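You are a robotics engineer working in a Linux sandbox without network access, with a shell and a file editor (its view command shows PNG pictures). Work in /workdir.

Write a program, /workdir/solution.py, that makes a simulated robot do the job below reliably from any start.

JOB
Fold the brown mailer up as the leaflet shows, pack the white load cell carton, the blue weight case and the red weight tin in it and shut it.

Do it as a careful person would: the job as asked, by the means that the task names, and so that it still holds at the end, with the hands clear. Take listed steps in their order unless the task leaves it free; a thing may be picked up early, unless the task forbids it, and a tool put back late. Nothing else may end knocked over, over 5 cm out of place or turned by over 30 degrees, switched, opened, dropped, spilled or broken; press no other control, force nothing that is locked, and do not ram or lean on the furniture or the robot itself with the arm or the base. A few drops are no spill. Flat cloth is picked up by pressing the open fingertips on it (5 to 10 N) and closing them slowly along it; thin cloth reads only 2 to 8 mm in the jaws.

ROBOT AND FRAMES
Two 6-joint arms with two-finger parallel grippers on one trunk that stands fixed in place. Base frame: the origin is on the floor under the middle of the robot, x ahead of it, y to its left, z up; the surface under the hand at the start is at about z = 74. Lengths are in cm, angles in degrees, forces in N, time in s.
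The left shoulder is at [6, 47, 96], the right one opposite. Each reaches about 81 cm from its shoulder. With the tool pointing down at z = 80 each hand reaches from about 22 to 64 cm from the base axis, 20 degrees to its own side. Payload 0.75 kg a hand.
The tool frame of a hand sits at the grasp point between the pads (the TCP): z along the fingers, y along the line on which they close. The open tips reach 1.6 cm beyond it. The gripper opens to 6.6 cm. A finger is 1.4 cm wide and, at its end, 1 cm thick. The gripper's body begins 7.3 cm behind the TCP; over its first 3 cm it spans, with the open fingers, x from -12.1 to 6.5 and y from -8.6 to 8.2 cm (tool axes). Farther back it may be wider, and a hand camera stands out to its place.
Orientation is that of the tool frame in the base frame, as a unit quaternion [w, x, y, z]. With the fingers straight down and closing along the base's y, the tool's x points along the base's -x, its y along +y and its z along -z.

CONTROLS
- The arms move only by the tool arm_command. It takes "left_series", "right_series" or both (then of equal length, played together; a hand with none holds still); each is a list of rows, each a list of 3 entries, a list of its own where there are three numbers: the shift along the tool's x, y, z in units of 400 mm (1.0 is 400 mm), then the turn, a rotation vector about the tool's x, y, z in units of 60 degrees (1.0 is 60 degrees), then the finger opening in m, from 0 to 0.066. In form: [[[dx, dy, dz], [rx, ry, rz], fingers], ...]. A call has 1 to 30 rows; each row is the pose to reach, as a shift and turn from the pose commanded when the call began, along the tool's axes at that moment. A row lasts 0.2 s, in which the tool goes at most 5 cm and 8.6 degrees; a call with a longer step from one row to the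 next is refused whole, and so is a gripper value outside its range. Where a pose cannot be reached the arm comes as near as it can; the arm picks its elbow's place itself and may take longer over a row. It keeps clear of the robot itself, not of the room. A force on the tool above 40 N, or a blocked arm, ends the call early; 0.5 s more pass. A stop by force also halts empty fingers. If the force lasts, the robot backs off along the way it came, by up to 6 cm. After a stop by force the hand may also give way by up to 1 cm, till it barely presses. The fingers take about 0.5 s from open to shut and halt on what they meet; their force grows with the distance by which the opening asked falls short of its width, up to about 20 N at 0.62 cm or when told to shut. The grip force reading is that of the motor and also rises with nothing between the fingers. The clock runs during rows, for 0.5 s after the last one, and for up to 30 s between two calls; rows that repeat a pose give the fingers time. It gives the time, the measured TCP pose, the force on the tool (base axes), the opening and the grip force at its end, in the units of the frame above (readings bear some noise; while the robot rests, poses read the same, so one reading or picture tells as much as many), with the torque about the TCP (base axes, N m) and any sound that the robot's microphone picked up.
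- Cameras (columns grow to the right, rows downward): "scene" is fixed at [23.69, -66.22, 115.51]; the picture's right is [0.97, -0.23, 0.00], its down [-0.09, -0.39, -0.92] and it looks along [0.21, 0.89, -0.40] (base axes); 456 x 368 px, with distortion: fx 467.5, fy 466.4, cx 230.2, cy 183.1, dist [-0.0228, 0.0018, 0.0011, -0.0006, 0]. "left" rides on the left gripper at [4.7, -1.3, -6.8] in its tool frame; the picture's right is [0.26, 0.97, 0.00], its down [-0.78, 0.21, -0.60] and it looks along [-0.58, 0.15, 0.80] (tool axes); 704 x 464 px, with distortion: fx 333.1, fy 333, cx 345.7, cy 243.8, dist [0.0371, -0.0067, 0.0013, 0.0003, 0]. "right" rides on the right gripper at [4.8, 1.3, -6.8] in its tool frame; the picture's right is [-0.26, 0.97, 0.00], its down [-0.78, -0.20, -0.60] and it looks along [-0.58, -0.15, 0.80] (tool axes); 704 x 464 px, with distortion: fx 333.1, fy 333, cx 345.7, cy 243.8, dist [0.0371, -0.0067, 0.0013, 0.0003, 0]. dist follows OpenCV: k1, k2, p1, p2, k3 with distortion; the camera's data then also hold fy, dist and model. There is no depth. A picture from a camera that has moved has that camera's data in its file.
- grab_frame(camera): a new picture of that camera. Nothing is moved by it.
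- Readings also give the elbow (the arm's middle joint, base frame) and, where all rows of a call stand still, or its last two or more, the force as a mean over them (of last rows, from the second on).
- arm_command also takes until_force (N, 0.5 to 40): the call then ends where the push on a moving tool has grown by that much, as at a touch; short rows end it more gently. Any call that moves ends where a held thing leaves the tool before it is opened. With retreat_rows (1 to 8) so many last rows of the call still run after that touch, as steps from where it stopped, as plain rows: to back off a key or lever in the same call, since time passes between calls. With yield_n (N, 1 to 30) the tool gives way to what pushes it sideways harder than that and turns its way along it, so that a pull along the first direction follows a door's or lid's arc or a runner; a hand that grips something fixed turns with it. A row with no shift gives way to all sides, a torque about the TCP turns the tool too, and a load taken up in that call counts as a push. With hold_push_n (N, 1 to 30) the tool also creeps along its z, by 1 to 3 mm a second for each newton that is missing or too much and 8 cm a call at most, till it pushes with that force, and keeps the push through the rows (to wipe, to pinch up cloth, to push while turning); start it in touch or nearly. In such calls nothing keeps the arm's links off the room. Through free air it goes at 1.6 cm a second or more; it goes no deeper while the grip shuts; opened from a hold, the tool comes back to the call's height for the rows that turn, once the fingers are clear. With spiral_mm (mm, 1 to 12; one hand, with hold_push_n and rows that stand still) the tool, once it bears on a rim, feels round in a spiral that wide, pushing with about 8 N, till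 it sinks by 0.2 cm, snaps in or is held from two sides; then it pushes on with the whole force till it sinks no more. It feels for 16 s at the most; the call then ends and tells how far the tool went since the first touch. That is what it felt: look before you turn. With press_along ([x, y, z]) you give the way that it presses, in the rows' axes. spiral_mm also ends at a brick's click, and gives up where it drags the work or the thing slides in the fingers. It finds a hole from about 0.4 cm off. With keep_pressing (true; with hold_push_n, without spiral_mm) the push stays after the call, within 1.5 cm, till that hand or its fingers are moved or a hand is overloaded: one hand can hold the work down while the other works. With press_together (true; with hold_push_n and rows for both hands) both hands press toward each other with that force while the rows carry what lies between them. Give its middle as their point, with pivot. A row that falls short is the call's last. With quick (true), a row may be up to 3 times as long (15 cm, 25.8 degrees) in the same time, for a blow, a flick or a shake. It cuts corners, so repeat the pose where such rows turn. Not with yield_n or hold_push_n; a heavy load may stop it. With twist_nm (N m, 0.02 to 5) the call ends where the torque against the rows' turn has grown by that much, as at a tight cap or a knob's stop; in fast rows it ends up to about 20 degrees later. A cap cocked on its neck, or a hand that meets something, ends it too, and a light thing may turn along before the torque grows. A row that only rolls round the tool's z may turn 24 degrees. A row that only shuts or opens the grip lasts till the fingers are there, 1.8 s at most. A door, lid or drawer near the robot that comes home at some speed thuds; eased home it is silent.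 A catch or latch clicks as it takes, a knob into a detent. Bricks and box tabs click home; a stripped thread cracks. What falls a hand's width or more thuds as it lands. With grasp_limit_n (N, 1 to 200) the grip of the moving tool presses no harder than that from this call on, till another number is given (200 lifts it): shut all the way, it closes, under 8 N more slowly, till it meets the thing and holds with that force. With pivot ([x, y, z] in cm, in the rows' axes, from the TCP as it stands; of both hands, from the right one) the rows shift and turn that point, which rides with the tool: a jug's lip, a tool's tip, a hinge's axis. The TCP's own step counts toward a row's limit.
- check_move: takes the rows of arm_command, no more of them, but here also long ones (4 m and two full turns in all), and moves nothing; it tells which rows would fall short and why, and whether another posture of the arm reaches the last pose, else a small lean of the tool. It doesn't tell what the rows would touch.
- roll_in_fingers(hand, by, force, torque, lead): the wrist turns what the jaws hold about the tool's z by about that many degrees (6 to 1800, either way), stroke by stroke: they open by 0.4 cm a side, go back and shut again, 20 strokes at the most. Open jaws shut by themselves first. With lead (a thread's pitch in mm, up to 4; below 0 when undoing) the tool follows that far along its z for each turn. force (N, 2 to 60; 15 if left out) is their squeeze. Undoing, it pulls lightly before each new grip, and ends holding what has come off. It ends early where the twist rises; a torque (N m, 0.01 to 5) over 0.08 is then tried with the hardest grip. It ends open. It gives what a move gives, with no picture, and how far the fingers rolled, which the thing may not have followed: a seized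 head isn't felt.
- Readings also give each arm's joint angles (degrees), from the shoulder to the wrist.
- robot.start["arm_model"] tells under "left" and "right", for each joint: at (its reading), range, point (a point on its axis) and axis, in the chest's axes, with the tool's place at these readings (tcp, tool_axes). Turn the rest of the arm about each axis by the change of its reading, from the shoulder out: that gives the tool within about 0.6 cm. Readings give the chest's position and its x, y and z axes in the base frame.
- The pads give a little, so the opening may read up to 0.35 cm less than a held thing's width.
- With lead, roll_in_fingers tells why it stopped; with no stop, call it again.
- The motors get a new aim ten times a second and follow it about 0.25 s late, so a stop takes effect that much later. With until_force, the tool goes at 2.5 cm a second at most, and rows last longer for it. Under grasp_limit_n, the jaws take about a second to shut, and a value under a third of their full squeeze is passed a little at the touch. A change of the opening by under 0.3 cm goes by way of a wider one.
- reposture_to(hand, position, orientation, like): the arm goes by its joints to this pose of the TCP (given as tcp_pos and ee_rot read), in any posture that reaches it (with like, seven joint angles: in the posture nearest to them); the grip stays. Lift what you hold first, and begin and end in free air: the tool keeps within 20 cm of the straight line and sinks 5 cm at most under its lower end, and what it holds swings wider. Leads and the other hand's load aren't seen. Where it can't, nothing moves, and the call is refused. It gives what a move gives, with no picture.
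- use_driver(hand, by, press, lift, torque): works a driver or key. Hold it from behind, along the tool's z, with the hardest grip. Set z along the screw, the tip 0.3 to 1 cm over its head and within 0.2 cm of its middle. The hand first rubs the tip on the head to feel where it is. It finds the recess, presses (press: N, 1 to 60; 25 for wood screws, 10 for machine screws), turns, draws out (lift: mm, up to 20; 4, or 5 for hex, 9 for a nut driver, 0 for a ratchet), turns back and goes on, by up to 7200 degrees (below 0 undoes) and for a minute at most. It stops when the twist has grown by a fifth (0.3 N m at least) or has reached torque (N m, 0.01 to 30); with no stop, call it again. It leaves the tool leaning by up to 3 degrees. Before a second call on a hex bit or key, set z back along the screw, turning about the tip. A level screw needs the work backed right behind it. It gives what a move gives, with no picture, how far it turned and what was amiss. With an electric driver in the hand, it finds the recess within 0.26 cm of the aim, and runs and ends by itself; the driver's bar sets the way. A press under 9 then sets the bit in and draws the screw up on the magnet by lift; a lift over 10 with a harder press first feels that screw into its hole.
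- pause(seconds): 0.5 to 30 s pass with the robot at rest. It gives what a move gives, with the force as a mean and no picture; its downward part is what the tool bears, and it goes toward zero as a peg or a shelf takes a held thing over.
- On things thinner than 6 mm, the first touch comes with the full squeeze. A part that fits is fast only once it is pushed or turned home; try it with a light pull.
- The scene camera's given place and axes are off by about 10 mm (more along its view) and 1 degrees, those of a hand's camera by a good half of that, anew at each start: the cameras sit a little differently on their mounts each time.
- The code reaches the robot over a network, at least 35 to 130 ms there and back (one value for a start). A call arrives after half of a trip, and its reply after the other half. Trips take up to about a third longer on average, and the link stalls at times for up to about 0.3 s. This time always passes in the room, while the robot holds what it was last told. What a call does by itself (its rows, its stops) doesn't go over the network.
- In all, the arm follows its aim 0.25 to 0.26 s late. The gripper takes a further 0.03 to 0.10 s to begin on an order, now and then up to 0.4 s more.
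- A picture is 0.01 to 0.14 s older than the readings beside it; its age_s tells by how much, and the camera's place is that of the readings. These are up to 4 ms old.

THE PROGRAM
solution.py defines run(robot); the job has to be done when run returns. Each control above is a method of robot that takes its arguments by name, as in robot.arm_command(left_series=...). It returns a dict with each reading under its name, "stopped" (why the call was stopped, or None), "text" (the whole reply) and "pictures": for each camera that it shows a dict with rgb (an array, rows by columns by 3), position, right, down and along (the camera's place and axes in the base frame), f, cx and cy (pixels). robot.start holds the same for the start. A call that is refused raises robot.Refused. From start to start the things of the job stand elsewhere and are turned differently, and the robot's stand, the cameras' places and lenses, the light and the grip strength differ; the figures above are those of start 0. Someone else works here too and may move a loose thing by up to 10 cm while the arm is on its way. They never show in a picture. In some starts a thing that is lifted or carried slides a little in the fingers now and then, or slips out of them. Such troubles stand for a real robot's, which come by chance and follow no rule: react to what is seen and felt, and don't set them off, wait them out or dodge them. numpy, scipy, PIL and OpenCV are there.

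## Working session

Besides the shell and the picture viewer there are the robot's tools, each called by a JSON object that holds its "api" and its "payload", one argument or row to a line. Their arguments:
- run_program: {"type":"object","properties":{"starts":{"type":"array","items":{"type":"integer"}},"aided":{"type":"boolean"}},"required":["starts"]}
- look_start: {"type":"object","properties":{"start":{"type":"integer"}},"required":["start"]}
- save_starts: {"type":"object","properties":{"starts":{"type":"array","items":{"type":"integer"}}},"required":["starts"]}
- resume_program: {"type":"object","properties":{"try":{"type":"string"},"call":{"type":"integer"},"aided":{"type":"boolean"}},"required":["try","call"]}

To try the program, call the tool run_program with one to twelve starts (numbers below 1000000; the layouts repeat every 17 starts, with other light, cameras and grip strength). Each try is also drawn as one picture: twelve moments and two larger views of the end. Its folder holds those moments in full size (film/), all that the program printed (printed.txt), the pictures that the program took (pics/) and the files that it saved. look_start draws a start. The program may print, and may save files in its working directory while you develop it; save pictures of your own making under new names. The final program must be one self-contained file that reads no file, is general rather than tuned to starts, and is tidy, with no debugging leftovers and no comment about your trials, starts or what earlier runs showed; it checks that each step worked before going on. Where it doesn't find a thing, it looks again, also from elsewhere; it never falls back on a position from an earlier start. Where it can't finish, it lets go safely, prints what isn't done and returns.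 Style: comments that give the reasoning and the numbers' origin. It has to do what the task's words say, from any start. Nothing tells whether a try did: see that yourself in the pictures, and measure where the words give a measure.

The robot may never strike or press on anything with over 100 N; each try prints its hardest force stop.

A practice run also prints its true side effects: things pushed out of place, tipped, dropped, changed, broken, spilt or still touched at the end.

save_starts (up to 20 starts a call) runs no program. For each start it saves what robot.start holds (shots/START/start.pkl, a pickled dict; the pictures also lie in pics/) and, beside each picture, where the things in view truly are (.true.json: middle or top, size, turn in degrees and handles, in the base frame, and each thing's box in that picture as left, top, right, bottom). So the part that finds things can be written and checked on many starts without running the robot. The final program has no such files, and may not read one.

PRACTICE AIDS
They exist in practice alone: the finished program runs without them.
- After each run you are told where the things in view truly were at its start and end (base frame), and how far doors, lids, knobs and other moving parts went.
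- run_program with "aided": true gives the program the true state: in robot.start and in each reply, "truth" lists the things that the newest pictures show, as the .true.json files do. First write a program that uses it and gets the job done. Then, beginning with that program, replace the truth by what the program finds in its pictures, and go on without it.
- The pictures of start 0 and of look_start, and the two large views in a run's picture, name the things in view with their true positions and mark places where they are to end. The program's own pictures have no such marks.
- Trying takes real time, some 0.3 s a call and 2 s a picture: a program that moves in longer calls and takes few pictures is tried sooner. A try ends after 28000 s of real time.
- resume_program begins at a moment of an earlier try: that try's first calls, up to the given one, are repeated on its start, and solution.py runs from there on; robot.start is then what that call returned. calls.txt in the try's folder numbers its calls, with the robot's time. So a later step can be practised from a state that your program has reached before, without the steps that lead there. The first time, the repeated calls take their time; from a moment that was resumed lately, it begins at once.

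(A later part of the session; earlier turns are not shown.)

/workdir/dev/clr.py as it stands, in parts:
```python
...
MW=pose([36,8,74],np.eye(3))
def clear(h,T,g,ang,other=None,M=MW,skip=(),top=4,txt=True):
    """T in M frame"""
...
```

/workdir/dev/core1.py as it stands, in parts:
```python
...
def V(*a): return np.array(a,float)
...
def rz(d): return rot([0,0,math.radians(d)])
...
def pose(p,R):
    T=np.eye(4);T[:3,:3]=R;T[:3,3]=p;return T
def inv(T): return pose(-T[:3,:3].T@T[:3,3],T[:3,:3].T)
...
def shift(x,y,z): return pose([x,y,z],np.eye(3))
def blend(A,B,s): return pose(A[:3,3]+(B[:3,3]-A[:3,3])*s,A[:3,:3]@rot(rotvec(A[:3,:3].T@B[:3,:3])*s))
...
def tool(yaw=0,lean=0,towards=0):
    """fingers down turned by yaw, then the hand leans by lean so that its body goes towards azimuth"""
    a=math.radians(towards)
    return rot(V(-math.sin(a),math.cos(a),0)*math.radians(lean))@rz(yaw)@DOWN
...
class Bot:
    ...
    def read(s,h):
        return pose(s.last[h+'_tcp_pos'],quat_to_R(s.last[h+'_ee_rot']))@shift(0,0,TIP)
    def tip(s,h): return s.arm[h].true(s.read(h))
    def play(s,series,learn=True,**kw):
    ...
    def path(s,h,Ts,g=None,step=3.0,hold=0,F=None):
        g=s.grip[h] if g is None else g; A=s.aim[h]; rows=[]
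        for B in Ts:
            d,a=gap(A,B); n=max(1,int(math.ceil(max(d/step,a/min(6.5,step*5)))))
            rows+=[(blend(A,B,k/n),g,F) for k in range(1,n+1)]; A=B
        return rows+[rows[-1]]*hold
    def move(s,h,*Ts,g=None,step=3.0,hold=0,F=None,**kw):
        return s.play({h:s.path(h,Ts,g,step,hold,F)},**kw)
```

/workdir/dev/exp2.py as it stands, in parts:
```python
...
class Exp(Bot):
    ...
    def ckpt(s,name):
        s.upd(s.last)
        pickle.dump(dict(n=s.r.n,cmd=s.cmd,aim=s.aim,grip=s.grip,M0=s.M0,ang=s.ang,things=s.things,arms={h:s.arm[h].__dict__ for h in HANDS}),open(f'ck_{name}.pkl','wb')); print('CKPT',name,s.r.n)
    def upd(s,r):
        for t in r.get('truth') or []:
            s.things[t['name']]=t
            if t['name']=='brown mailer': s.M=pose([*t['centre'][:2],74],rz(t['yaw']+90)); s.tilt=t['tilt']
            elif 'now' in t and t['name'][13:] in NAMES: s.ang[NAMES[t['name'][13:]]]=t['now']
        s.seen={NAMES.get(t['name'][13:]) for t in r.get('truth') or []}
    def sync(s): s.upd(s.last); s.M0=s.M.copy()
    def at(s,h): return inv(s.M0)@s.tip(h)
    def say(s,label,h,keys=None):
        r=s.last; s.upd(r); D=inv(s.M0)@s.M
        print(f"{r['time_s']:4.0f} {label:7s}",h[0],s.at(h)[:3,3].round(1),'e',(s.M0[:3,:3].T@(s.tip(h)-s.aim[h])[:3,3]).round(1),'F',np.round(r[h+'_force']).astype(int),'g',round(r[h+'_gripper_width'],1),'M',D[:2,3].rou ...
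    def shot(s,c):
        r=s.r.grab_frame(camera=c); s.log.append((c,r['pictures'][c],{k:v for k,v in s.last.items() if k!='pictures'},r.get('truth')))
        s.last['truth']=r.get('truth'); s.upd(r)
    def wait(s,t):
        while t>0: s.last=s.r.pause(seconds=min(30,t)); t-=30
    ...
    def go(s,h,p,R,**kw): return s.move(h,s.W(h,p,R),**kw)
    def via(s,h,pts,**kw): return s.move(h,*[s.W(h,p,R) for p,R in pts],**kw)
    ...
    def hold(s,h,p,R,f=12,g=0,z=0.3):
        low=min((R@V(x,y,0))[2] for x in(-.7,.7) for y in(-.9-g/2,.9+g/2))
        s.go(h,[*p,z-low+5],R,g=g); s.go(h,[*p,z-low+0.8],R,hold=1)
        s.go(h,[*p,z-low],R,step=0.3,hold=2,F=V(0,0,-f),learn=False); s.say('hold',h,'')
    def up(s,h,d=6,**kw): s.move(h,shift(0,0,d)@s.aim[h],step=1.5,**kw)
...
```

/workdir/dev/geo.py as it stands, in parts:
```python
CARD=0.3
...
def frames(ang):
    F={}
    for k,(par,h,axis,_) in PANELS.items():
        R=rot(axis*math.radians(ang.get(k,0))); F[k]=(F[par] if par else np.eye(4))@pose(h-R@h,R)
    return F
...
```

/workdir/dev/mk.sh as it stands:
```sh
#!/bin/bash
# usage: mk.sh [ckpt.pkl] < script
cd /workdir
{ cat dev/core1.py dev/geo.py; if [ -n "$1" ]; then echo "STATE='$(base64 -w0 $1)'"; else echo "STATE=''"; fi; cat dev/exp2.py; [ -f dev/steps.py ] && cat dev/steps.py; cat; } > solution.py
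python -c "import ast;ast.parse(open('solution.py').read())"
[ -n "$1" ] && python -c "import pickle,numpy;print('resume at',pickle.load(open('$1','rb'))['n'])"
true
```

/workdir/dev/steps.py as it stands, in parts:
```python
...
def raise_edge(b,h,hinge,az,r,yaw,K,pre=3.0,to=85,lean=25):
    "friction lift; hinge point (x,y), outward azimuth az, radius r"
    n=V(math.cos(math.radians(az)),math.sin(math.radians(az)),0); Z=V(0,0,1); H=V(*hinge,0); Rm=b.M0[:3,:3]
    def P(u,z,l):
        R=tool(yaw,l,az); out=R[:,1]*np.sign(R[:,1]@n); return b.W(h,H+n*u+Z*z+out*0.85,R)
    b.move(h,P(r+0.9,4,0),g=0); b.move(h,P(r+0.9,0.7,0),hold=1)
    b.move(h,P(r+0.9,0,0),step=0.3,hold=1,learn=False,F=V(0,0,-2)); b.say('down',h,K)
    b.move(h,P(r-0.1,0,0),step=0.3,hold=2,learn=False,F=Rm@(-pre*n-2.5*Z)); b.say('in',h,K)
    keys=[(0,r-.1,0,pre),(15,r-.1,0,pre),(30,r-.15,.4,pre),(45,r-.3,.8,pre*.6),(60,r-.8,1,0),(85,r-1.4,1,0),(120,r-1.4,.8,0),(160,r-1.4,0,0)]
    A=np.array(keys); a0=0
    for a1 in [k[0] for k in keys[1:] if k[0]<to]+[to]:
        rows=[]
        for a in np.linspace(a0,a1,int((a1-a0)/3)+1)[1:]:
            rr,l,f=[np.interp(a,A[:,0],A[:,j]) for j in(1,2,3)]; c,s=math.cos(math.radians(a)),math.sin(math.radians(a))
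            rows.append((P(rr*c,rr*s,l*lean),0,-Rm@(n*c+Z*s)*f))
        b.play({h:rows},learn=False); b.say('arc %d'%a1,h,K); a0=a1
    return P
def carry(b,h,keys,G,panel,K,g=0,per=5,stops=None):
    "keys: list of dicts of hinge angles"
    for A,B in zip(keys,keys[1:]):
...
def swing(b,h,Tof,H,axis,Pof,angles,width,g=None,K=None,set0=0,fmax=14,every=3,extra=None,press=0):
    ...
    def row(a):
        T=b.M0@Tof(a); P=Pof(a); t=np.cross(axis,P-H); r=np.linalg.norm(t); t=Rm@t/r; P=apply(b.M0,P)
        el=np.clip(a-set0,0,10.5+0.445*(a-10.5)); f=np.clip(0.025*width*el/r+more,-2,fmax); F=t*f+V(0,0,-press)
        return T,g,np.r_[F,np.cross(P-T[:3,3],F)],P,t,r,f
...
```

{"api": "resume_program", "payload": {
  "try": "runs/022_start4",
  "call": 44,
  "aided": true
}}

```text
start 4: the program ran to its end; ended at 113 s after 24 calls; force stops 0; side effects: order box is still touched; picture: runs/024_start4/film.png
truly, at the start (base frame, cm): brown mailer middle [34.8, 8.3, 74.1], turned -77.0 degrees; white load cell carton middle [52.6, -9.3, 74.8], turned 161.0 degrees; brown mailer inside top [35.2, 8.4, 74.3], turned -77.0 degrees; blue weight case middle [61.7, -8.8, 74.8], turned 97.0 degrees; red weight tin middle [54.4, -17.0, 74.8], turned -71.0 degrees; brown mailer left back ear middle [40.5, 20.9, 74.1], turned to 0.0 degrees (shut 90.0, open 0.0); brown mailer left outer wall middle [32.1, 19.8, 74.1], turned to -0.0 degrees (shut 90.0, open 0.0); brown mailer left wall top middle [31.4, 22.9, 74.1], turned to 0.0 degrees (shut 90.0, open 0.0); brown mailer back wall middle [43.1, 10.3, 74.1], turned to -0.0 degrees (shut 90.0, open 0.0); brown mailer left inner wall middle [30.6, 26.0, 74.1], turned to 0.0 degrees (shut 90.0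, open 0.0); brown mailer left lid wing middle [49.1, 21.8, 74.1], turned to 0.0 degrees (shut 90.0, open 0.0); blue spacer middle [36.5, -29.0, 74.6], turned -86.0 degrees; brown mailer left front ear middle [24.1, 17.1, 74.1], turned to -0.0 degrees (shut 90.0, open 0.0); thumb nut middle [44.0, -29.0, 74.7], turned 0.0 degrees; brown mailer lid middle [51.3, 12.2, 74.1], turned to -0.0 degrees (shut 90.0, open 0.0); brown mailer right inner wall middle [38.9, -9.4, 74.1], turned to 0.0 degrees (shut 90.0, open 0.0)
truly, at the end (base frame, cm): brown mailer middle [36.9, 8.9, 74.1], turned -87.0 degrees; white load cell carton middle [52.6, -9.3, 74.8], turned 161.0 degrees; brown mailer inside top [37.3, 8.9, 74.3], turned -87.0 degrees; blue weight case middle [61.7, -8.8, 74.8], turned 97.0 degrees; red weight tin middle [54.4, -17.0, 74.8], turned -71.0 degrees; brown mailer right front ear middle [29.0, -2.5, 74.2], turned to 0.5 degrees (shut 90.0, open 0.0); brown mailer front wall middle [28.4, 8.5, 74.2], turned to 1.3 degrees (shut 90.0, open 0.0); brown mailer right outer wall middle [37.5, -2.8, 74.2], turned to 0.9 degrees (shut 90.0, open 0.0); brown mailer left lid wing middle [45.5, 19.2, 84.8], turned to 10.6 degrees (shut 90.0, open 0.0); brown mailer right wall top middle [37.7, -6.1, 74.2], turned to -0.0 degrees (shut 90.0, open 0.0); brown mailer back wall middle [42.9, 9.2, 77.0], turned to 83.1 degrees (shut 90.0, open 0.0); brown mailer right back ear middle [44.0, -1.7, 76.8], turned to -13.0 degrees (shut 90.0, open 0.0); brown mailer left back ear middle [42.9, 20.1, 76.8], turned to -13.0 degrees (shut 90.0, open 0.0); brown mailer right inner wall middle [37.8, -9.2, 74.3], turned to -0.0 degrees (shut 90.0, open 0.0); brown mailer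 left inner wall middle [36.0, 27.1, 74.2], turned to 0.0 degrees (shut 90.0, open 0.0); brown mailer left wall top middle [36.1, 23.9, 74.2], turned to -0.0 degrees (shut 90.0, open 0.0)
truly, parts that move: brown mailer left back ear turns from 90 (shut) to 0 (open) degrees: 0 at the start, -27.9 to 0.1 on the way, -13 at the end; brown mailer left outer wall turns from 90 (shut) to 0 (open) degrees: -0 at the start, -0 to 0.4 on the way, 0.1 at the end; brown mailer left wall top turns from 90 (shut) to 0 (open) degrees: 0 at the start, 0 to 0 on the way, -0 at the end; brown mailer back wall turns from 90 (shut) to 0 (open) degrees: -0 at the start, -0.1 to 147 on the way, 83.1 at the end; brown mailer left inner wall turns from 90 (shut) to 0 (open) degrees: 0 at the start, 0 to 0 on the way, 0 at the end; brown mailer left lid wing turns from 90 (shut) to 0 (open) degrees: 0 at the start, -6 to 47.9 on the way, 10.6 at the end; brown mailer left front ear turns from 90 (shut) to 0 (open) degrees: -0 at the start, -0 to -0 on the way, 0 at the end; brown mailer lid turns from 90 (shut) to 0 (open) degrees: -0 at the start, -56.8 to 7.8 on the way, -27.1 at the end
  68 20 f1.2 lag0.1 l [17.3  9.4  5.5] e [0.4 0.2 0.1] F [10 -1 -6] g 0.2 M [0. 0.] 1 2 back=12 Lwing=35 lid=5
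  70 40 f1.9 lag0.0 l [15.2  9.8  9. ] e [0.5 0.3 0.4] F [10  1 -5] g 0.2 M [-0.1  0.1] 1 5 back=27 Lwing=20 lid=8
  72 60 f2.7 lag-0.0 l [11.8  9.9 11.5] e [0.2 0.3 0.5] F [ 9  2 -5] g 0.2 M [-0.1  0.1] 1 3 back=54 Lwing=9 lid=3
  75 80 f2.9 lag-0.2 l [ 7.7  9.9 12.4] e [-0.2  0.4  0.2] F [ 8  4 -6] g 0.2 M [-0.2  0.2] 2 1 back=79 Lwing=2 lid=-1
  78 100 f2.5 lag-0.3 l [ 3.7  9.9 12.3] e [-0.3  0.3 -0.1] F [ 8  2 -6] g 0.2 M [-0.3  0.2] 2 0 back=100 Lwing=-4 lid=-3
  80 120 f2.6 lag-0.0 l [ 1.5  9.9 11.8] e [-0.2  0.3  0.1] F [6 2 7] g 0.3 M [-0.4  0.3] 3 0 back=114 Lwing=-5 lid=-11
  82 140 f3.6 lag-0.2 l [ 0.3  9.9 10.5] e [-0.6  0.3  0.1] F [ 0  6 12] g 0.3 M [-0.4  0.3] 3 0 back=136 Lwing=-6 lid=-39
  85 150 f4.1 lag0.2 l [0.6 9.9 9.9] e [-0.3  0.3  0.3] F [ 0  5 14] g 0.2 M [-0.4  0.3] 3 0 back=144 Lwing=-5 lid=-54
  86 150 f4.3 lag0.1 l [0.5 9.9 9.9] e [-0.3  0.3  0.2] F [ 0  7 14] g 0.2 M [-0.4  0.3] 3 0 back=145 Lwing=-6 lid=-54
 107 held    l [0.5 9.8 9.7] e [-0.4  0.2  0.1] F [ 1  6 12] g 0.2 M [-0.4  0.2] 3 0 back=147 Lwing=-6 lid=-57
CKPT over 64
 113 free    l [ 8.5 15.3 13.4] e [ 0.1 -0.2  0.2] F [ 4  0 -5] g 3.0 M [ 0.1 -0. ] 0 0 back=83 Lwing=11 lid~-57
CKPT back 68
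```

```bash
cd /workdir
cat > dev/srch.py <<E
exec(open('/workdir/dev/clr.py').read())
import itertools
def nat(lean,towards,spin=0): return tool(towards+180+spin,lean,towards)
def score(h,T,g,ang,other=None,M=MW,skip=()):
    out,m=clear(h,T,g,ang,other,M,skip,txt=False); return min(out[0][0],m/6),out[0][1:],m
E
cat > /tmp/a.py <<E
exec(open('dev/srch.py').read())
M=pose([40.5,7,74],np.eye(3))
def push(a,y,yaw,l,t):
    R=tool(yaw,l,t); r=5.7 if a<60 else 4.5
    return pose([-5.65-r*math.cos(math.radians(a))-0.8*(a<120),y,r*math.sin(math.radians(a))+(.8 if a>120 else 0)],R)
base=dict(back=83,lid=-27,Lwing=11,Lbear=-13,Rbear=-13)
res=[]
for hp,hR in [((2,-3),(90,35,-90)),((2,-4),(90,30,-100)),((2,-4),(180,30,-100)),((2,-4),(0,30,-100)),((2,-5),(90,40,-90)),((2,-4),(130,35,-90))]:
  H=pose([*hp,.7],tool(*hR))
  print(hp,hR,clear('right',H,0,dict(base,front=150),M=M,skip=[('tip','base'),('finger','base')],top=2),'|',clear('right',H,0,dict(base,front=90),M=M,skip=[('tip','base'),('finger','base')],top=1))
H=pose([2,-4,.7],tool(90,35,-90))
for yaw in (0,90,-90):
  for a,l,t in((0,0,180),(45,8,180),(90,20,180),(150,25,150)):
    print(yaw,a,clear('left',push(a,3,yaw,l,t),0,dict(base,front=a),(H,0),M=M,skip=[('tip','front'),('finger','front')],top=3))
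E
python /tmp/a.py
```

```text
(2, -3) (90, 35, -90) reach   16 q [ 47.  54.  68.  40.  38. -72.] rail/Rwing -0.1 rail/lid -0.0 | reach   16 q [ 47.  54.  68.  40.  38. -72.] rail/Rwing -0.1
(2, -4) (90, 30, -100) reach   18 q [ 49.  52.  71.  28.  34. -61.] rail/lid -0.1 rail/Rwing -0.1 | reach   18 q [ 49.  52.  71.  28.  34. -61.] rail/lid -0.1
(2, -4) (180, 30, -100) reach   18 q [  49.   52.   71.   28.   34. -151.] cam/Rwing -0.1 finger/front 0.4 | reach   18 q [  49.   52.   71.   28.   34. -151.] cam/Rwing -0.1
(2, -4) (0, 30, -100) reach   18 q [49. 52. 71. 28. 34. 29.] d405/Rwing -0.1 d405/lid 0.1 | reach   18 q [49. 52. 71. 28. 34. 29.] d405/Rwing -0.1
(2, -5) (90, 40, -90) reach   18 q [ 44.  52.  77.  55.  34. -89.] rail/Rwing -0.1 rail/lid 0.6 | reach   18 q [ 44.  52.  77.  55.  34. -89.] rail/Rwing -0.1
(2, -4) (130, 35, -90) reach   17 q [  46.   53.   71.   42.   37. -114.] rail/lid -0.1 rail/Rwing -0.1 | reach   17 q [  46.   53.   71.   42.   37. -114.] rail/lid -0.1
0 0 reach   35 q [-59.  35. 100.  -0.  44. -59.] d405/hand 1.5 cam/stand 3.8 rail/hand 4.0
0 45 reach   37 q [-60.  29. 102.  10.  45. -67.] d405/hand 1.3 tip/Lfear 4.5 finger/Lfear 4.7
0 90 reach   33 q [-61.  30. 102.  27.  41. -80.] d405/hand 2.2 rail/hand 4.0 tip/Lfear 4.5
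0 150 reach   13 q [-53.  31. 106.  26.  21. -75.] rail/hand 2.5 d405/hand 3.9 wrist/hand 4.0
90 0 reach   26 q [ -59.   35.  100.   -0.   44. -149.] rail/stand 2.5 cam/hand 5.1 rail/hand 5.5
90 45 reach   18 q [ -60.   29.  102.   10.   45. -157.] rail/stand 4.0 rail/hand 4.0 finger/Lfear 4.6
90 90 reach    5 q [ -61.   30.  102.   27.   41. -170.] rail/hand 2.0 finger/Lfear 4.3 tip/Lfear 4.5
90 150 reach   10 q [ -53.   31.  106.   26.   21. -165.] cam/hand 3.3 rail/hand 3.3 wrist/hand 4.0
-90 0 reach   35 q [-59.  35. 100.  -0.  44.  31.] rail/stand 2.5 d405/hand 4.1 rail/hand 5.5
-90 45 reach   37 q [-60.  29. 102.  10.  45.  23.] rail/stand 4.0 rail/hand 4.0 finger/Lfear 4.6
-90 90 reach   33 q [-61.  30. 102.  27.  41.  10.] rail/hand 2.0 d405/hand 3.7 finger/Lfear 4.3
-90 150 reach   13 q [-53.  31. 106.  26.  21.  15.] rail/hand 3.3 d405/hand 3.5 wrist/hand 4.0
```

```bash
cd /workdir; cat >> dev/srch.py <<E
def climb(f,lo,hi,n=500,seed=0,x0=None):
    rng=np.random.default_rng(seed); lo=np.array(lo,float); hi=np.array(hi,float)
    X=[lo+(hi-lo)*rng.random(len(lo)) for _ in range(n//3)]+([np.array(x0,float)] if x0 is not None else []); S=[f(x) for x in X]; i=int(np.argmax(S)); x,s=X[i],S[i]
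    for k in range(n-n//3):
        y=np.clip(x+(hi-lo)*rng.normal(size=len(lo))*0.12*(1-k/n)*(rng.random(len(lo))<.6),lo,hi); t=f(y)
        if t>s: x,s=y,t
    return x,s
E
cat > /tmp/a.py <<E
exec(open('dev/srch.py').read())
M=pose([40.5,7,74],np.eye(3))
def push(a,y,yaw,l,t):
    R=tool(yaw,l,t); r=5.7 if a<60 else 4.5
    return pose([-5.65-r*math.cos(math.radians(a))-0.8*(a<120),y,r*math.sin(math.radians(a))+(.8 if a>120 else 0)],R)
base=dict(back=83,lid=-27,Lwing=11,Lbear=-13,Rbear=-13)
P=[(a,push(a,4,-90,l,t)) for a,l,t in((90,15,150),(150,25,140))]
def f(x):
    H=pose([x[0],x[1],.7],tool(*x[2:]))
    return min(score('right',H,0,dict(base,front=a),(T,0),M,[('tip','base'),('finger','base'),('tip','Router'),('finger','Router')])[0] for a,T in P)
for lo,hi in (([0.5,-7,-30,0,-180],[3.5,0,210,40,-60]),([-1,-11,-30,0,-180],[3.5,-9.8,210,40,-60])):
  for seed in (0,1):
    x,s=climb(f,lo,hi,240,seed); H=pose([x[0],x[1],.7],tool(*x[2:])); print(x,round(s,1),clear('right',H,0,dict(base,front=150),(P[1][1],0),M,[('tip','base'),('finger','base')]))
E
time python /tmp/a.py
```

```text
[   3.3   -7.   182.9   17.3 -151.2] 1.4 reach   16 q [  54.   54.   63.  -10.   48. -123.] finger/front 1.4 cam/Rwing 1.4 finger/Rfear 1.6 tip/back 1.6
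[   2.8   -2.2  190.9   24.8 -123.5] 1.0 reach   14 q [  54.   56.   62.    2.   38. -138.] finger/front 1.0 wrist/hand 1.0 cam/lid 1.0 rail/hand 1.5
[   2.9  -10.6   63.5   28.5 -104.2] 1.8 reach   21 q [ 44.  45.  85.  32.  29. -45.] finger/Rfear 1.8 finger/Rbear 1.9 cam/kit 1.9 tip/Rbear 2.0
[  1.6 -10.5 161.5  24.  -76.6] 1.4 reach   21 q [  43.   49.   74.   29.   48. -137.] finger/Rfear 1.4 rail/kit 1.4 cam/Rwing 1.5 rail/Rwing 1.5
real	2m18.523s
user	2m14.942s
sys	0m0.145s
```

```bash
cd /workdir; python - <<E
s=open('dev/steps.py').read()
s=s.replace("F=t*f+V(0,0,-press)","F=t*f+(Rm@extra(a) if extra else 0)")
s+='''
Z=V(0,0,1)
def cs(a): return math.cos(math.radians(a)),math.sin(math.radians(a))
def flap(b,h,hinge,az,r,width,yaw,K,to=150,pre=3.0,lean=25,thick=0.9,az2=None):
    n=V(*cs(az),0); H=V(*hinge,CARD/2); axis=np.cross(n,Z); Rm=b.M0[:3,:3]
    def geo(a):
        c,s=cs(a); u=n*c+Z*s; m=n*s-Z*c; l=np.interp(a,[15,60],[0,lean]); d=np.interp(a,[0,30,45,65,85],[0,.1,.3,.9,1.3]); c,s=cs(l); w=n*s+Z*c; o=n*c-Z*s
        P=H+m*CARD/2+u*(r if a+l<90 else r-d); C=P-w*d if a+l<90 else P
        R=tool(yaw,l,az if az2 is None else np.interp(a,[90,150],[az,az2]))
        return pose(C+o*thick,R),P,u
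    T0=b.M0@geo(0)[0]; out=lambda u,z: shift(*(Rm@n*u+Z*z))@T0
    b.move(h,out(0.9,4),g=0); b.move(h,out(0.9,0.7),hold=1)
    b.move(h,out(0.9,0),step=0.3,hold=1,learn=False,F=V(0,0,-2)); b.say('down',h,K)
    b.move(h,out(-0.1,0),step=0.3,hold=2,learn=False,F=Rm@(-pre*n-2.5*Z)); b.say('in',h,K)
    swing(b,h,lambda a:geo(a)[0],H,axis,lambda a:geo(a)[1],list(range(0,to,10))+[to,to],width,K=K,every=2,extra=lambda a:-geo(a)[2]*np.interp(a,[45,70],[pre,0]))
    return geo
'''
open('dev/steps.py','w').write(s)
E
dev/mk.sh runs/024_start4/ck_over.pkl <<E
def run(robot):
    b=Exp(robot); h='left'; K='lid back front'
    G=pose([18,9.6,.15],rz(-10)@tool(0,90,90))
    A=np.array([(0,0,48),(20,0,35),(40,0,20),(60,0,10),(100,-5,0),(115,-15,0),(130,-33,0),(150,-62,0)])
    ang=lambda a:dict(back=a,lid=np.interp(a,A[:,0],A[:,1]),Lwing=np.interp(a,A[:,0],A[:,2]))
    Tof=lambda a: frames(ang(a))['Lwing']@G; L=frames(dict(back=84,lid=-27,Lwing=10))['Lwing']@G
    b.move(h,b.M0@blend(Tof(150),L,.5)@shift(0,0,0),b.M0@L,step=0.7); b.say('back',h,K)
    b.up('right',5); b.say('unheld',h,K)
    b.move(h,pose([40.5,7,74],np.eye(3))@L,step=0.7,hold=1); b.say('dragged',h,K)
    b.move(h,b.aim[h],g=3,hold=3); b.move(h,b.aim[h]@shift(0,0,-6),step=1); b.shot('scene'); b.sync(); print(b.M0[:2,3]); b.say('free',h,K)
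    b.go('right',(0,-6.5,9),tool(140,18,-150)); b.hold('right',(2.8,-6.5),tool(180,18,-150),f=16); b.sync()
    b.via(h,[((-2,22,16),tool(-40,45,110)),((-12,10,12),tool(-90,0,0))],g=0); b.ckpt('pre_front')
    geo=flap(b,h,(-5.65,3.5),180,5.7,17,-90,K,az2=145)
    b.shot('scene'); b.wait(20); b.say('held',h,K)
    b.move(h,*[b.M0@geo(a)[0] for a in range(140,70,-10)],step=1); b.move(h,shift(-1,0,4)@b.aim[h]); b.shot('scene'); b.say('free',h,K); b.ckpt('front')
E
```

```text
resume at 64
```

{"api": "resume_program", "payload": {
  "try": "runs/024_start4",
  "call": 64,
  "aided": true
}}

```text
start 4: the program ran to its end; ended at 179 s after 36 calls; force stops 0; side effects: order box is still touched; picture: runs/025_start4/film.png
truly, at the start (base frame, cm): brown mailer middle [34.8, 8.3, 74.1], turned -77.0 degrees; white load cell carton middle [52.6, -9.3, 74.8], turned 161.0 degrees; brown mailer inside top [35.2, 8.4, 74.3], turned -77.0 degrees; blue weight case middle [61.7, -8.8, 74.8], turned 97.0 degrees; red weight tin middle [54.4, -17.0, 74.8], turned -71.0 degrees; brown mailer left back ear middle [40.5, 20.9, 74.1], turned to 0.0 degrees (shut 90.0, open 0.0); brown mailer left outer wall middle [32.1, 19.8, 74.1], turned to -0.0 degrees (shut 90.0, open 0.0); brown mailer left wall top middle [31.4, 22.9, 74.1], turned to 0.0 degrees (shut 90.0, open 0.0); brown mailer back wall middle [43.1, 10.3, 74.1], turned to -0.0 degrees (shut 90.0, open 0.0); brown mailer left inner wall middle [30.6, 26.0, 74.1], turned to 0.0 degrees (shut 90.0, open 0.0); brown mailer left lid wing middle [49.1, 21.8, 74.1], turned to 0.0 degrees (shut 90.0, open 0.0); blue spacer middle [36.5, -29.0, 74.6], turned -86.0 degrees; brown mailer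 left front ear middle [24.1, 17.1, 74.1], turned to -0.0 degrees (shut 90.0, open 0.0); thumb nut middle [44.0, -29.0, 74.7], turned 0.0 degrees; brown mailer lid middle [51.3, 12.2, 74.1], turned to -0.0 degrees (shut 90.0, open 0.0); brown mailer right inner wall middle [38.9, -9.4, 74.1], turned to 0.0 degrees (shut 90.0, open 0.0)
truly, at the end (base frame, cm): brown mailer middle [40.2, 7.2, 74.1], turned -91.0 degrees; white load cell carton middle [52.6, -9.3, 74.8], turned 161.0 degrees; brown mailer inside top [40.6, 7.2, 74.3], turned -91.0 degrees; blue weight case middle [61.7, -8.8, 74.8], turned 97.0 degrees; red weight tin middle [54.4, -17.0, 74.8], turned -71.0 degrees; brown mailer right outer wall middle [40.1, -4.6, 74.2], turned to 0.4 degrees (shut 90.0, open 0.0); brown mailer right back ear middle [46.7, -3.8, 76.8], turned to -13.3 degrees (shut 90.0, open 0.0); brown mailer right wall top middle [40.1, -7.8, 74.2], turned to -0.0 degrees (shut 90.0, open 0.0); brown mailer back wall middle [46.3, 7.1, 77.0], turned to 82.7 degrees (shut 90.0, open 0.0); brown mailer front wall middle [31.7, 7.3, 74.2], turned to 0.9 degrees (shut 90.0, open 0.0); brown mailer right front ear middle [31.7, -3.7, 74.2], turned to 0.2 degrees (shut 90.0, open 0.0); brown mailer right inner wall middle [40.0, -11.0, 74.2], turned to -0.0 degrees (shut 90.0, open 0.0); brown mailer left front ear middle [32.0, 18.3, 74.2], turned to 0.0 degrees (shut 90.0, open 0.0); brown mailer right lid wing middle [49.8, -2.8, 84.4], turned to 0.4 degrees (shut 90.0, open 0.0); brown mailer lid middle [49.9, 7.1, 84.3], turned to -29.3 degrees (shut 90.0, open 0.0); brown mailer left outer wall middle [40.4, 18.9, 74.2], turned to 0.1 degrees (shut 90.0, open 0.0)
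truly, parts that move: brown mailer left back ear turns from 90 (shut) to 0 (open) degrees: 0 at the start, -27.9 to 0.1 on the way, -13.4 at the end; brown mailer left outer wall turns from 90 (shut) to 0 (open) degrees: -0 at the start, -0 to 0.4 on the way, 0.1 at the end; brown mailer left wall top turns from 90 (shut) to 0 (open) degrees: 0 at the start, 0 to 0 on the way, -0 at the end; brown mailer back wall turns from 90 (shut) to 0 (open) degrees: -0 at the start, -0 to 146.9 on the way, 82.7 at the end; brown mailer left inner wall turns from 90 (shut) to 0 (open) degrees: 0 at the start, 0 to 0 on the way, 0 at the end; brown mailer left lid wing turns from 90 (shut) to 0 (open) degrees: 0 at the start, -6.3 to 47.9 on the way, 11.1 at the end; brown mailer left front ear turns from 90 (shut) to 0 (open) degrees: -0 at the start, -0 to -0 on the way, 0 at the end; brown mailer lid turns from 90 (shut) to 0 (open) degrees: -0 at the start, -56.9 to 7.7 on the way, -29.3 at the end
 110 back    l [ 9.6  9.6 11.6] e [ 0. -0.  0.] F [-5  2  2] g 0.2 M [0. 0.] 0 0 back=88 lid=-31 front=1
 112 unheld  l [ 9.6  9.6 11.6] e [ 0. -0.  0.] F [-4  1  2] g 0.2 M [ 0.1 -0. ] 0 0 back=87 lid=-31 front=1
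 114 dragged l [13.8  7.  11.6] e [ 0.1 -0.   0. ] F [-6  2  3] g 0.2 M [ 3.3 -1.9] -4 0 back=85 lid=-29 front=1
[40.2  7.2]
 117 free    l [ 9.1 15.3 13.2] e [-0.2 -0.   0.1] F [ 6 -1 -5] g 3.0 M [0. 0.] 0 0 back=83 lid~-29 front=1
 124 hold    r [ 2.4 -6.9  0.5] e [-0.4 -0.4 -0.1] F [-4 -5 22] g 0.0 M [ 0.  -0.1] 0 0 
CKPT pre_front 75
 133 down    l [-13.2   3.3   0.2] e [-0.1 -0.2  0.2] F [-2  3  7] g 0.0 M [-0.   0.1] 0 0 back=83 lid=-29 front=1
 134 in      l [-12.    3.3   0.1] e [ 0.1 -0.2  0.1] F [-11   9   6] g 0.0 M [-0.   0.1] 0 0 back=83 lid=-29 front=1
 137 20 f0.7 lag-0.7 l [-10.3   3.9   2. ] e [1.6 0.4 0.2] F [ 4 -5 -4] g 0.0 M [-0.   0.1] 0 0 back=83 lid=-29 front=1
 140 40 f-0.7 lag-0.4 l [-10.1   3.9   3.1] e [ 0.8  0.4 -0.1] F [ 4 -6 -4] g 0.0 M [-0.   0.1] 0 0 back=83 lid=-29 front=1
 142 60 f-0.8 lag-0.0 l [-9.1  3.5  3.9] e [ 0.1  0.  -0.1] F [ 1 -2  3] g 0.0 M [-0.   0.1] 0 0 back=83 lid=-29 front=1
 145 80 f0.7 lag-0.4 l [-7.   3.6  4.2] e [0.4 0.1 0. ] F [-3  5  2] g 0.0 M [-0.   0.1] 0 0 back=83 lid=-29 front=1
 147 100 f0.6 lag-0.4 l [-5.4  3.6  4.2] e [0.5 0.1 0.1] F [ 3 -6 -4] g 0.0 M [-0.   0.1] 0 0 back=83 lid=-29 front=1
 150 120 f0.5 lag-0.1 l [-4.2  3.6  3.8] e [0.2 0.1 0.1] F [ 1 -5 -2] g 0.0 M [-0.   0.1] 0 0 back=83 lid~-29 front=1
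 152 140 f0.7 lag-0.2 l [-3.   3.6  2.6] e [ 0.2  0.1 -0.1] F [ 1 -2  2] g 0.0 M [-0.   0.1] 0 0 back=83 lid~-29 front=1
 155 150 f0.5 lag-0.2 l [-2.6  3.6  2. ] e [ 0.2  0.1 -0.1] F [0 1 1] g 0.0 M [-0.   0.1] 0 0 back=83 lid~-29 front=1
 175 held    l [-2.7  3.8  1.8] e [ 0.1  0.3 -0.3] F [0 0 2] g 0.0 M [-0.   0.1] 0 0 back=83 lid~-29 front=1
 178 free    l [-8.3  3.5  8.1] e [ 0.1  0.  -0. ] F [ 3 -4 -4] g 0.0 M [-0.   0.1] 0 0 back=83 lid=-29 front=1
CKPT front 100
```

```bash
cd /workdir; dev/mk.sh runs/025_start4/ck_pre_front.pkl <<E
def run(robot):
    b=Exp(robot); h='left'; K='front'; b.shot('left'); Rm=b.M0[:3,:3]; n=V(-1,0,0)
    for pre,yaw,t,dt in ((3,-90,.9,1),(6,-90,.9,1),(6,0,.7,1),(6,-90,.9,0)):
        b.sync(); T0=b.M0@pose([-11.35-t,3.5,0],tool(yaw)); out=lambda u,z: shift(*(Rm@n*u+Z*z))@T0
        b.move(h,out(0.9,4),g=0); b.move(h,out(0.9,0.7),hold=1)
        b.move(h,out(0.9,0),step=0.3,hold=1,learn=False,F=V(0,0,-3))
        b.move(h,out(-0.1,0),step=0.3,hold=2,learn=False,F=Rm@(-pre*n-3*Z)); b.say('in %d %d'%(pre,yaw),h,K)
        for z in ((0,.3,.6,1,1.5,2.2) if dt else (2.2,)):
            b.move(h,out(-0.1-(5.7-math.sqrt(5.7**2-z*z)),z),step=0.3,learn=False,F=Rm@(-pre*n)); b.say('z %.1f'%z,h,K)
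        b.move(h,out(1,3),step=1)
E
```

```text
resume at 75
```

{"api": "resume_program", "payload": {
  "try": "runs/025_start4",
  "call": 75,
  "aided": true
}}

```text
start 4: the program ran to its end; ended at 181 s after 40 calls; force stops 0; side effects: order box is still touched; picture: runs/026_start4/film.png
truly, at the start (base frame, cm): brown mailer middle [34.8, 8.3, 74.1], turned -77.0 degrees; white load cell carton middle [52.6, -9.3, 74.8], turned 161.0 degrees; brown mailer inside top [35.2, 8.4, 74.3], turned -77.0 degrees; blue weight case middle [61.7, -8.8, 74.8], turned 97.0 degrees; red weight tin middle [54.4, -17.0, 74.8], turned -71.0 degrees; brown mailer left back ear middle [40.5, 20.9, 74.1], turned to 0.0 degrees (shut 90.0, open 0.0); brown mailer left outer wall middle [32.1, 19.8, 74.1], turned to -0.0 degrees (shut 90.0, open 0.0); brown mailer left wall top middle [31.4, 22.9, 74.1], turned to 0.0 degrees (shut 90.0, open 0.0); brown mailer back wall middle [43.1, 10.3, 74.1], turned to -0.0 degrees (shut 90.0, open 0.0); brown mailer left inner wall middle [30.6, 26.0, 74.1], turned to 0.0 degrees (shut 90.0, open 0.0); brown mailer left lid wing middle [49.1, 21.8, 74.1], turned to 0.0 degrees (shut 90.0, open 0.0); blue spacer middle [36.5, -29.0, 74.6], turned -86.0 degrees; brown mailer left front ear middle [24.1, 17.1, 74.1], turned to -0.0 degrees (shut 90.0, open 0.0); thumb nut middle [44.0, -29.0, 74.7], turned 0.0 degrees; brown mailer lid middle [51.3, 12.2, 74.1], turned to -0.0 degrees (shut 90.0, open 0.0); brown mailer right inner wall middle [38.9, -9.4, 74.1], turned to 0.0 degrees (shut 90.0, open 0.0)
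truly, at the end (base frame, cm): brown mailer middle [43.3, 6.8, 74.1], turned -106.0 degrees; white load cell carton middle [52.6, -9.3, 74.8], turned 161.0 degrees; brown mailer inside top [43.7, 6.7, 74.3], turned -106.0 degrees; blue weight case middle [61.7, -8.8, 74.8], turned 97.0 degrees; red weight tin middle [54.4, -17.0, 74.8], turned -71.0 degrees; brown mailer right outer wall middle [40.1, -4.5, 74.2], turned to 0.8 degrees (shut 90.0, open 0.0); brown mailer right back ear middle [46.9, -5.5, 76.7], turned to -13.4 degrees (shut 90.0, open 0.0); brown mailer front wall middle [35.1, 9.1, 74.2], turned to 0.1 degrees (shut 90.0, open 0.0); brown mailer right wall top middle [39.2, -7.6, 74.2], turned to 0.0 degrees (shut 90.0, open 0.0); brown mailer back wall middle [49.3, 5.1, 77.0], turned to 78.5 degrees (shut 90.0, open 0.0); brown mailer right front ear middle [32.2, -1.5, 74.2], turned to 0.5 degrees (shut 90.0, open 0.0); brown mailer right inner wall middle [38.4, -10.7, 74.3], turned to -0.0 degrees (shut 90.0, open 0.0); brown mailer left front ear middle [38.1, 19.6, 74.2], turned to 0.2 degrees (shut 90.0, open 0.0); brown mailer right lid wing middle [50.7, -5.5, 84.1], turned to 0.4 degrees (shut 90.0, open 0.0); brown mailer lid middle [53.3, 4.0, 84.0], turned to -29.2 degrees (shut 90.0, open 0.0); brown mailer left outer wall middle [46.4, 18.1, 74.2], turned to 0.1 degrees (shut 90.0, open 0.0)
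truly, parts that move: brown mailer left back ear turns from 90 (shut) to 0 (open) degrees: 0 at the start, -27.9 to 0 on the way, -13.4 at the end; brown mailer left outer wall turns from 90 (shut) to 0 (open) degrees: -0 at the start, -0 to 0.1 on the way, 0.1 at the end; brown mailer left wall top turns from 90 (shut) to 0 (open) degrees: 0 at the start, 0 to 0 on the way, -0 at the end; brown mailer back wall turns from 90 (shut) to 0 (open) degrees: -0 at the start, -0 to 146.9 on the way, 78.5 at the end; brown mailer left inner wall turns from 90 (shut) to 0 (open) degrees: 0 at the start, 0 to 0 on the way, 0 at the end; brown mailer left lid wing turns from 90 (shut) to 0 (open) degrees: 0 at the start, -5.9 to 10.8 on the way, 10.8 at the end; brown mailer left front ear turns from 90 (shut) to 0 (open) degrees: -0 at the start, -0 to 0.2 on the way, 0.2 at the end; brown mailer lid turns from 90 (shut) to 0 (open) degrees: -0 at the start, -56.9 to -0 on the way, -29.2 at the end
 134 in 3 -90 l [-12.1   3.3   0.1] e [ 0.1 -0.2  0.1] F [-12  11  10] g 0.0 M [0.1 0. ] 0 0 front=1
 135 z 0.0   l [-12.    3.3   0.1] e [ 0.1 -0.2  0.1] F [-8  6  6] g 0.0 M [0.1 0. ] 0 0 front=1
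 136 z 0.3   l [-12.    3.4   0.2] e [ 0.1 -0.1 -0.1] F [-5  1 -4] g 0.0 M [0.1 0. ] 0 0 front=1
 137 z 0.6   l [-12.    3.4   0.4] e [ 0.2 -0.1 -0.2] F [-5  0 -5] g 0.0 M [0.1 0. ] 0 0 front=1
 138 z 1.0   l [-11.5   3.6   1.1] e [0.6 0.1 0.1] F [-4  1 -3] g 0.0 M [0.1 0. ] 0 0 front=1
 139 z 1.5   l [-11.    3.8   1.6] e [0.9 0.3 0.1] F [-2  1 -3] g 0.0 M [0.1 0. ] 0 0 front=1
 140 z 2.2   l [-10.3   4.    2.2] e [ 1.4  0.5 -0. ] F [ 0  0 -5] g 0.0 M [0.1 0. ] 0 0 front=1
 147 in 6 -90 l [-11.5   3.5   0.2] e [ 0.6 -0.   0.2] F [-16  11  12] g 0.0 M [ 0.3 -0.1] -1 0 front=1
 148 z 0.0   l [-11.4   3.5   0.3] e [ 0.8 -0.   0.3] F [-13   8  12] g 0.0 M [ 0.4 -0.2] -1 0 front=1
 149 z 0.3   l [-10.9   3.5   0.4] e [1.3 0.  0.1] F [-8  2 -2] g 0.0 M [ 0.5 -0.2] -1 0 front=0
 150 z 0.6   l [-10.4   3.7   0.8] e [1.8 0.2 0.2] F [-5  1 -1] g 0.0 M [ 0.5 -0.2] -1 0 front=0
 151 z 1.0   l [-9.7  4.1  1.3] e [2.4 0.6 0.3] F [-3  0 -2] g 0.0 M [ 0.5 -0.2] -1 0 front=0
 152 z 1.5   l [-9.   4.7  1.6] e [3.  1.2 0.1] F [-1  0 -5] g 0.0 M [ 0.5 -0.2] -1 0 front=0
 153 z 2.2   l [-8.7  4.8  2.4] e [3.1 1.3 0.2] F [ 1 -1 -4] g 0.0 M [ 0.5 -0.2] -1 0 front=0
 162 in 6 0  l [-11.5   4.1   0. ] e [0.4 0.6 0. ] F [-16   9  10] g 0.0 M [0.1 0. ] -1 0 front=0
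 163 z 0.0   l [-10.5   4.5   0. ] e [1.5 1.  0. ] F [-8  6  2] g 0.0 M [0.9 0.1] -6 0 front=0
 164 z 0.3   l [-10.1   4.7   0.2] e [ 1.9  1.2 -0.1] F [-4 -1 -5] g 0.0 M [1.1 0.1] -7 0 front=1
 165 z 0.6   l [-8.8  4.9  1. ] e [3.1 1.4 0.4] F [ 0  0 -4] g 0.0 M [1.3 0. ] -8 0 front=1
 166 z 1.0   l [-8.7  4.9  1.3] e [3.2 1.4 0.3] F [ 0  0 -4] g 0.0 M [1.3 0. ] -8 0 front=1
 167 z 1.5   l [-8.7  4.9  1.8] e [3.  1.4 0.3] F [ 0  0 -5] g 0.0 M [1.3 0. ] -8 0 front=1
 168 z 2.2   l [-8.4  4.9  2.5] e [3.1 1.4 0.3] F [ 0  0 -5] g 0.0 M [1.3 0. ] -8 0 front=1
 178 in 6 -90 l [-11.4   4.6   0. ] e [0.7 1.1 0. ] F [-16  11  12] g 0.0 M [0.2 0. ] -1 0 front=1
 180 z 2.2   l [-9.9  5.4  1.7] e [ 1.8  1.9 -0.5] F [-5  2 -9] g 0.0 M [1.2 0.1] -7 1 front=15
```

```bash
cd /workdir; cat >> dev/steps.py <<E
def trial(b,h,Y,pre,yaw,lean,down,z1,step,g=0,edge=-11.35):
    b.sync(); Rm=b.M0[:3,:3]; n=V(-1,0,0); R=tool(yaw,lean,180)
    C=np.array([R@V(x,y,0) for x in(-.7,.7) for y in(-.9,.9)]); T0=b.M0@pose([edge-C[:,0].max(),Y,-C[:,2].min()],R); out=lambda u,z: shift(*(Rm@n*u+Z*z))@T0
    b.play({h:b.path(h,[out(0.9,3)],g=0)+b.path(h,[],g=0,hold=0) if 0 else b.path(h,[out(0.9,3)],g=0)}); b.move(h,out(0.9,0.7),hold=1)
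    b.move(h,out(0.9,0),step=0.3,hold=1,learn=False,F=V(0,0,-down)); p0=b.at(h)[:3,3]
    b.move(h,out(-0.1,0),step=0.3,hold=2,learn=False,F=Rm@(-pre*n-down*Z)); b.upd(b.last); p1=(inv(b.M)@b.tip(h))[:3,3]; a0=b.ang['front']
    b.move(h,out(-0.1-(5.7-math.sqrt(5.7**2-z1*z1)),z1+0.2),step=step,learn=False,F=Rm@(-pre*n)); b.upd(b.last); a1=b.ang['front']; p2=(inv(b.M)@b.tip(h))[:3,3]
    b.wait(2); b.upd(b.last); a2=b.ang['front']; p3=(inv(b.M)@b.tip(h))[:3,3]; D=inv(b.M0)@b.M; x0=edge-C[:,0].max(); z0=-C[:,2].min()
    print(f'pre {pre} yaw {yaw} lean {lean} dn {down} step {step}: z0 {p0[2]-z0:.2f} in {p1[0]-x0:.2f} {p1[2]-z0:.2f} | up {p2[0]-x0:.2f} {p2[2]-z0:.2f} edge {5.7*math.sin(math.radians(a0)):.2f} {5.7*math.sin(math.radians(a1)):.2f} | {p3[0]-x0:.2f} {p3[2]-z0:.2f} edge {5.7*math.sin(math.radians(a2)):.2f} M {D[0,3]:.1f} {math.degrees(D[1,0]):.0f}')
    b.move(h,out(1.5,z1+0.5),step=1)
E
dev/mk.sh runs/025_start4/ck_pre_front.pkl <<E
def run(robot):
    b=Exp(robot); h='left'; b.go(h,(-12,16,14),tool(-90)); b.up('right',3); b.go('right',(0,-3,5),tool(130,25,-110)); b.hold('right',(0,0),tool(90,32,-90),f=20)
    b.go(h,(-13,8,8),tool(0)); b.go(h,(-13,4,6),tool(90)); b.shot('left'); b.shot('scene'); b.ckpt('t')
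    for pre,yaw,lean,dn,step in ((3,90,0,3,2),(3,90,0,3,.3),(1.5,90,0,3,2),(5,90,0,3,2),(3,90,-4,3,2),(3,90,4,3,2),(3,90,0,7,2),(3,45,0,3,2),(3,45,-4,3,2),(5,45,-4,3,2),(3,0,0,3,2),(3,0,-4,3,2)):
        trial(b,h,2.5,pre,yaw,lean,dn,1.0,step)
E
```

```text
resume at 75
```

{"api": "resume_program", "payload": {
  "try": "runs/025_start4",
  "call": 75,
  "aided": true
}}

```text
start 4: the program ran to its end; ended at 261 s after 94 calls; force stops 1, the hardest at 40 N; side effects: none; picture: runs/027_start4/film.png
truly, at the start (base frame, cm): brown mailer middle [34.8, 8.3, 74.1], turned -77.0 degrees; white load cell carton middle [52.6, -9.3, 74.8], turned 161.0 degrees; brown mailer inside top [35.2, 8.4, 74.3], turned -77.0 degrees; blue weight case middle [61.7, -8.8, 74.8], turned 97.0 degrees; red weight tin middle [54.4, -17.0, 74.8], turned -71.0 degrees; brown mailer left back ear middle [40.5, 20.9, 74.1], turned to 0.0 degrees (shut 90.0, open 0.0); brown mailer left outer wall middle [32.1, 19.8, 74.1], turned to -0.0 degrees (shut 90.0, open 0.0); brown mailer left wall top middle [31.4, 22.9, 74.1], turned to 0.0 degrees (shut 90.0, open 0.0); brown mailer back wall middle [43.1, 10.3, 74.1], turned to -0.0 degrees (shut 90.0, open 0.0); brown mailer left inner wall middle [30.6, 26.0, 74.1], turned to 0.0 degrees (shut 90.0, open 0.0); brown mailer left lid wing middle [49.1, 21.8, 74.1], turned to 0.0 degrees (shut 90.0, open 0.0); blue spacer middle [36.5, -29.0, 74.6], turned -86.0 degrees; brown mailer left front ear middle [24.1, 17.1, 74.1], turned to -0.0 degrees (shut 90.0, open 0.0); thumb nut middle [44.0, -29.0, 74.7], turned 0.0 degrees; brown mailer lid middle [51.3, 12.2, 74.1], turned to -0.0 degrees (shut 90.0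, open 0.0); brown mailer right inner wall middle [38.9, -9.4, 74.1], turned to 0.0 degrees (shut 90.0, open 0.0)
truly, at the end (base frame, cm): brown mailer middle [45.1, 6.7, 74.1], turned -105.0 degrees; white load cell carton middle [52.8, -9.5, 74.8], turned 162.0 degrees; brown mailer inside top [45.5, 6.6, 74.3], turned -105.0 degrees; blue weight case middle [61.7, -8.8, 74.8], turned 97.0 degrees; red weight tin middle [54.4, -17.0, 74.8], turned -71.0 degrees; brown mailer front wall middle [36.9, 8.8, 74.2], turned to 0.9 degrees (shut 90.0, open 0.0); brown mailer back wall middle [51.3, 5.0, 77.0], turned to 76.3 degrees (shut 90.0, open 0.0); brown mailer left front ear middle [39.8, 19.4, 74.2], turned to 0.3 degrees (shut 90.0, open 0.0); brown mailer right outer wall middle [42.1, -4.7, 74.2], turned to 0.1 degrees (shut 90.0, open 0.0); brown mailer right front ear middle [34.2, -1.8, 74.2], turned to 0.4 degrees (shut 90.0, open 0.0); brown mailer right back ear middle [48.9, -5.6, 76.7], turned to -9.9 degrees (shut 90.0, open 0.0); brown mailer right wall top middle [41.3, -7.8, 74.2], turned to -0.1 degrees (shut 90.0, open 0.0); brown mailer lid middle [55.5, 3.9, 83.8], turned to -29.3 degrees (shut 90.0, open 0.0); brown mailer left outer wall middle [48.1, 18.0, 74.2], turned to 0.0 degrees (shut 90.0, open 0.0); brown mailer right inner wall middle [40.5, -10.9, 74.2], turned to -0.0 degrees (shut 90.0, open 0.0); brown mailer left back ear middle [54.5, 15.5, 76.7], turned to -13.4 degrees (shut 90.0, open 0.0)
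truly, parts that move: brown mailer left back ear turns from 90 (shut) to 0 (open) degrees: 0 at the start, -13.4 to 0 on the way, -13.4 at the end; brown mailer left outer wall turns from 90 (shut) to 0 (open) degrees: -0 at the start, -0 to 0.2 on the way, 0 at the end; brown mailer left wall top turns from 90 (shut) to 0 (open) degrees: 0 at the start, 0 to 0 on the way, -0 at the end; brown mailer back wall turns from 90 (shut) to 0 (open) degrees: -0 at the start, -0 to 82.7 on the way, 76.3 at the end; brown mailer left inner wall turns from 90 (shut) to 0 (open) degrees: 0 at the start, 0 to 0 on the way, 0 at the end; brown mailer left lid wing turns from 90 (shut) to 0 (open) degrees: 0 at the start, 0 to 10.8 on the way, 10.8 at the end; brown mailer left front ear turns from 90 (shut) to 0 (open) degrees: -0 at the start, -0 to 0.3 on the way, 0.3 at the end; brown mailer lid turns from 90 (shut) to 0 (open) degrees: -0 at the start, -29.3 to -0 on the way, -29.3 at the end
lean 0 dn 3 step 0.3: z0 -0.04 in 0.30 -0.03 | up 0.40 0.89 edge 0.04 0.91 | 0.43 1.02 edge 1.05 M 0.0 -0
pre 1.5 yaw 90 lean 0 dn 3 step 2: z0 -0.04 in -0.85 -0.02 | up 1.00 1.14 edge 0.00 0.01 | 1.06 1.23 edge 0.01 M 0.1 -0
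   !! ['stopped in row 4 (right hand): the force on the tool passed its limit at 40 N (the readings are from after the stop); the commanded pose is now the measured one']
pre 5 yaw 90 lean 0 dn 3 step 2: z0 -0.03 in -0.09 -0.01 | up 0.72 1.64 edge 0.03 -0.03 | 0.87 1.77 edge -0.03 M 1.6 -4
pre 3 yaw 90 lean -4 dn 3 step 2: z0 -0.04 in 0.04 -0.02 | up 0.18 0.63 edge -0.03 0.11 | 0.22 0.74 edge 0.11 M 1.2 -3
pre 3 yaw 90 lean 4 dn 3 step 2: z0 -0.04 in 0.35 0.04 | up 0.30 0.35 edge 0.10 0.10 | 0.36 0.44 edge 0.10 M 0.4 -2
pre 3 yaw 90 lean 0 dn 7 step 2: z0 -0.04 in -0.74 0.02 | up 0.28 0.55 edge 0.10 0.09 | 0.35 0.68 edge 0.09 M 0.6 -1
pre 3 yaw 45 lean 0 dn 3 step 2: z0 -0.02 in 0.01 0.01 | up 0.36 0.65 edge 0.09 0.09 | 0.39 0.73 edge 0.09 M 0.6 -3
   !! ['left hand out of reach, approached as far as the arm can: row 1 (row 1: the arm would meet the other arm; short by 1.1 cm and 1.0 degrees)']
   !! ['left hand out of reach, approached as far as the arm can: row 1 (row 1: the arm would meet the other arm; short by 4.1 cm and 3.0 degrees)']
pre 3 yaw 45 lean -4 dn 3 step 2: z0 0.11 in -0.64 -0.01 | up -0.57 0.00 edge 0.09 0.09 | -0.55 -0.02 edge 0.09 M 0.0 0
   !! ['left hand out of reach, approached as far as the arm can: row 1 (row 1: the arm would meet the other arm; short by 2.4 cm and 3.0 degrees)']
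   !! ['left hand out of reach, approached as far as the arm can: row 1 (row 1: the arm would meet the other arm; short by 4.8 cm and 4.0 degrees)']
pre 5 yaw 45 lean -4 dn 3 step 2: z0 0.07 in -0.57 0.01 | up -0.56 0.01 edge 0.09 0.09 | -0.54 -0.01 edge 0.09 M 0.0 0
pre 3 yaw 0 lean 0 dn 3 step 2: z0 -0.02 in 0.04 0.00 | up 0.45 0.25 edge 0.09 0.09 | 0.41 0.37 edge 0.09 M 0.3 -1
   !! ['left hand out of reach, approached as far as the arm can: row 3 (row 3: the arm would meet the other arm; short by 0.3 cm and 0.0 degrees)']
   !! ['left hand out of reach, approached as far as the arm can: row 1 (row 1: the arm would meet the other arm; short by 3.7 cm and 7.0 degrees)']
pre 3 yaw 0 lean -4 dn 3 step 2: z0 0.00 in -0.31 -0.01 | up -0.04 0.02 edge 0.09 0.09 | 0.04 0.03 edge 0.09 M 0.0 -0
   !! ['left hand out of reach, approached as far as the arm can: row 1 (row 1: the arm would meet the other arm; short by 3.6 cm and 8.0 degrees)']
```

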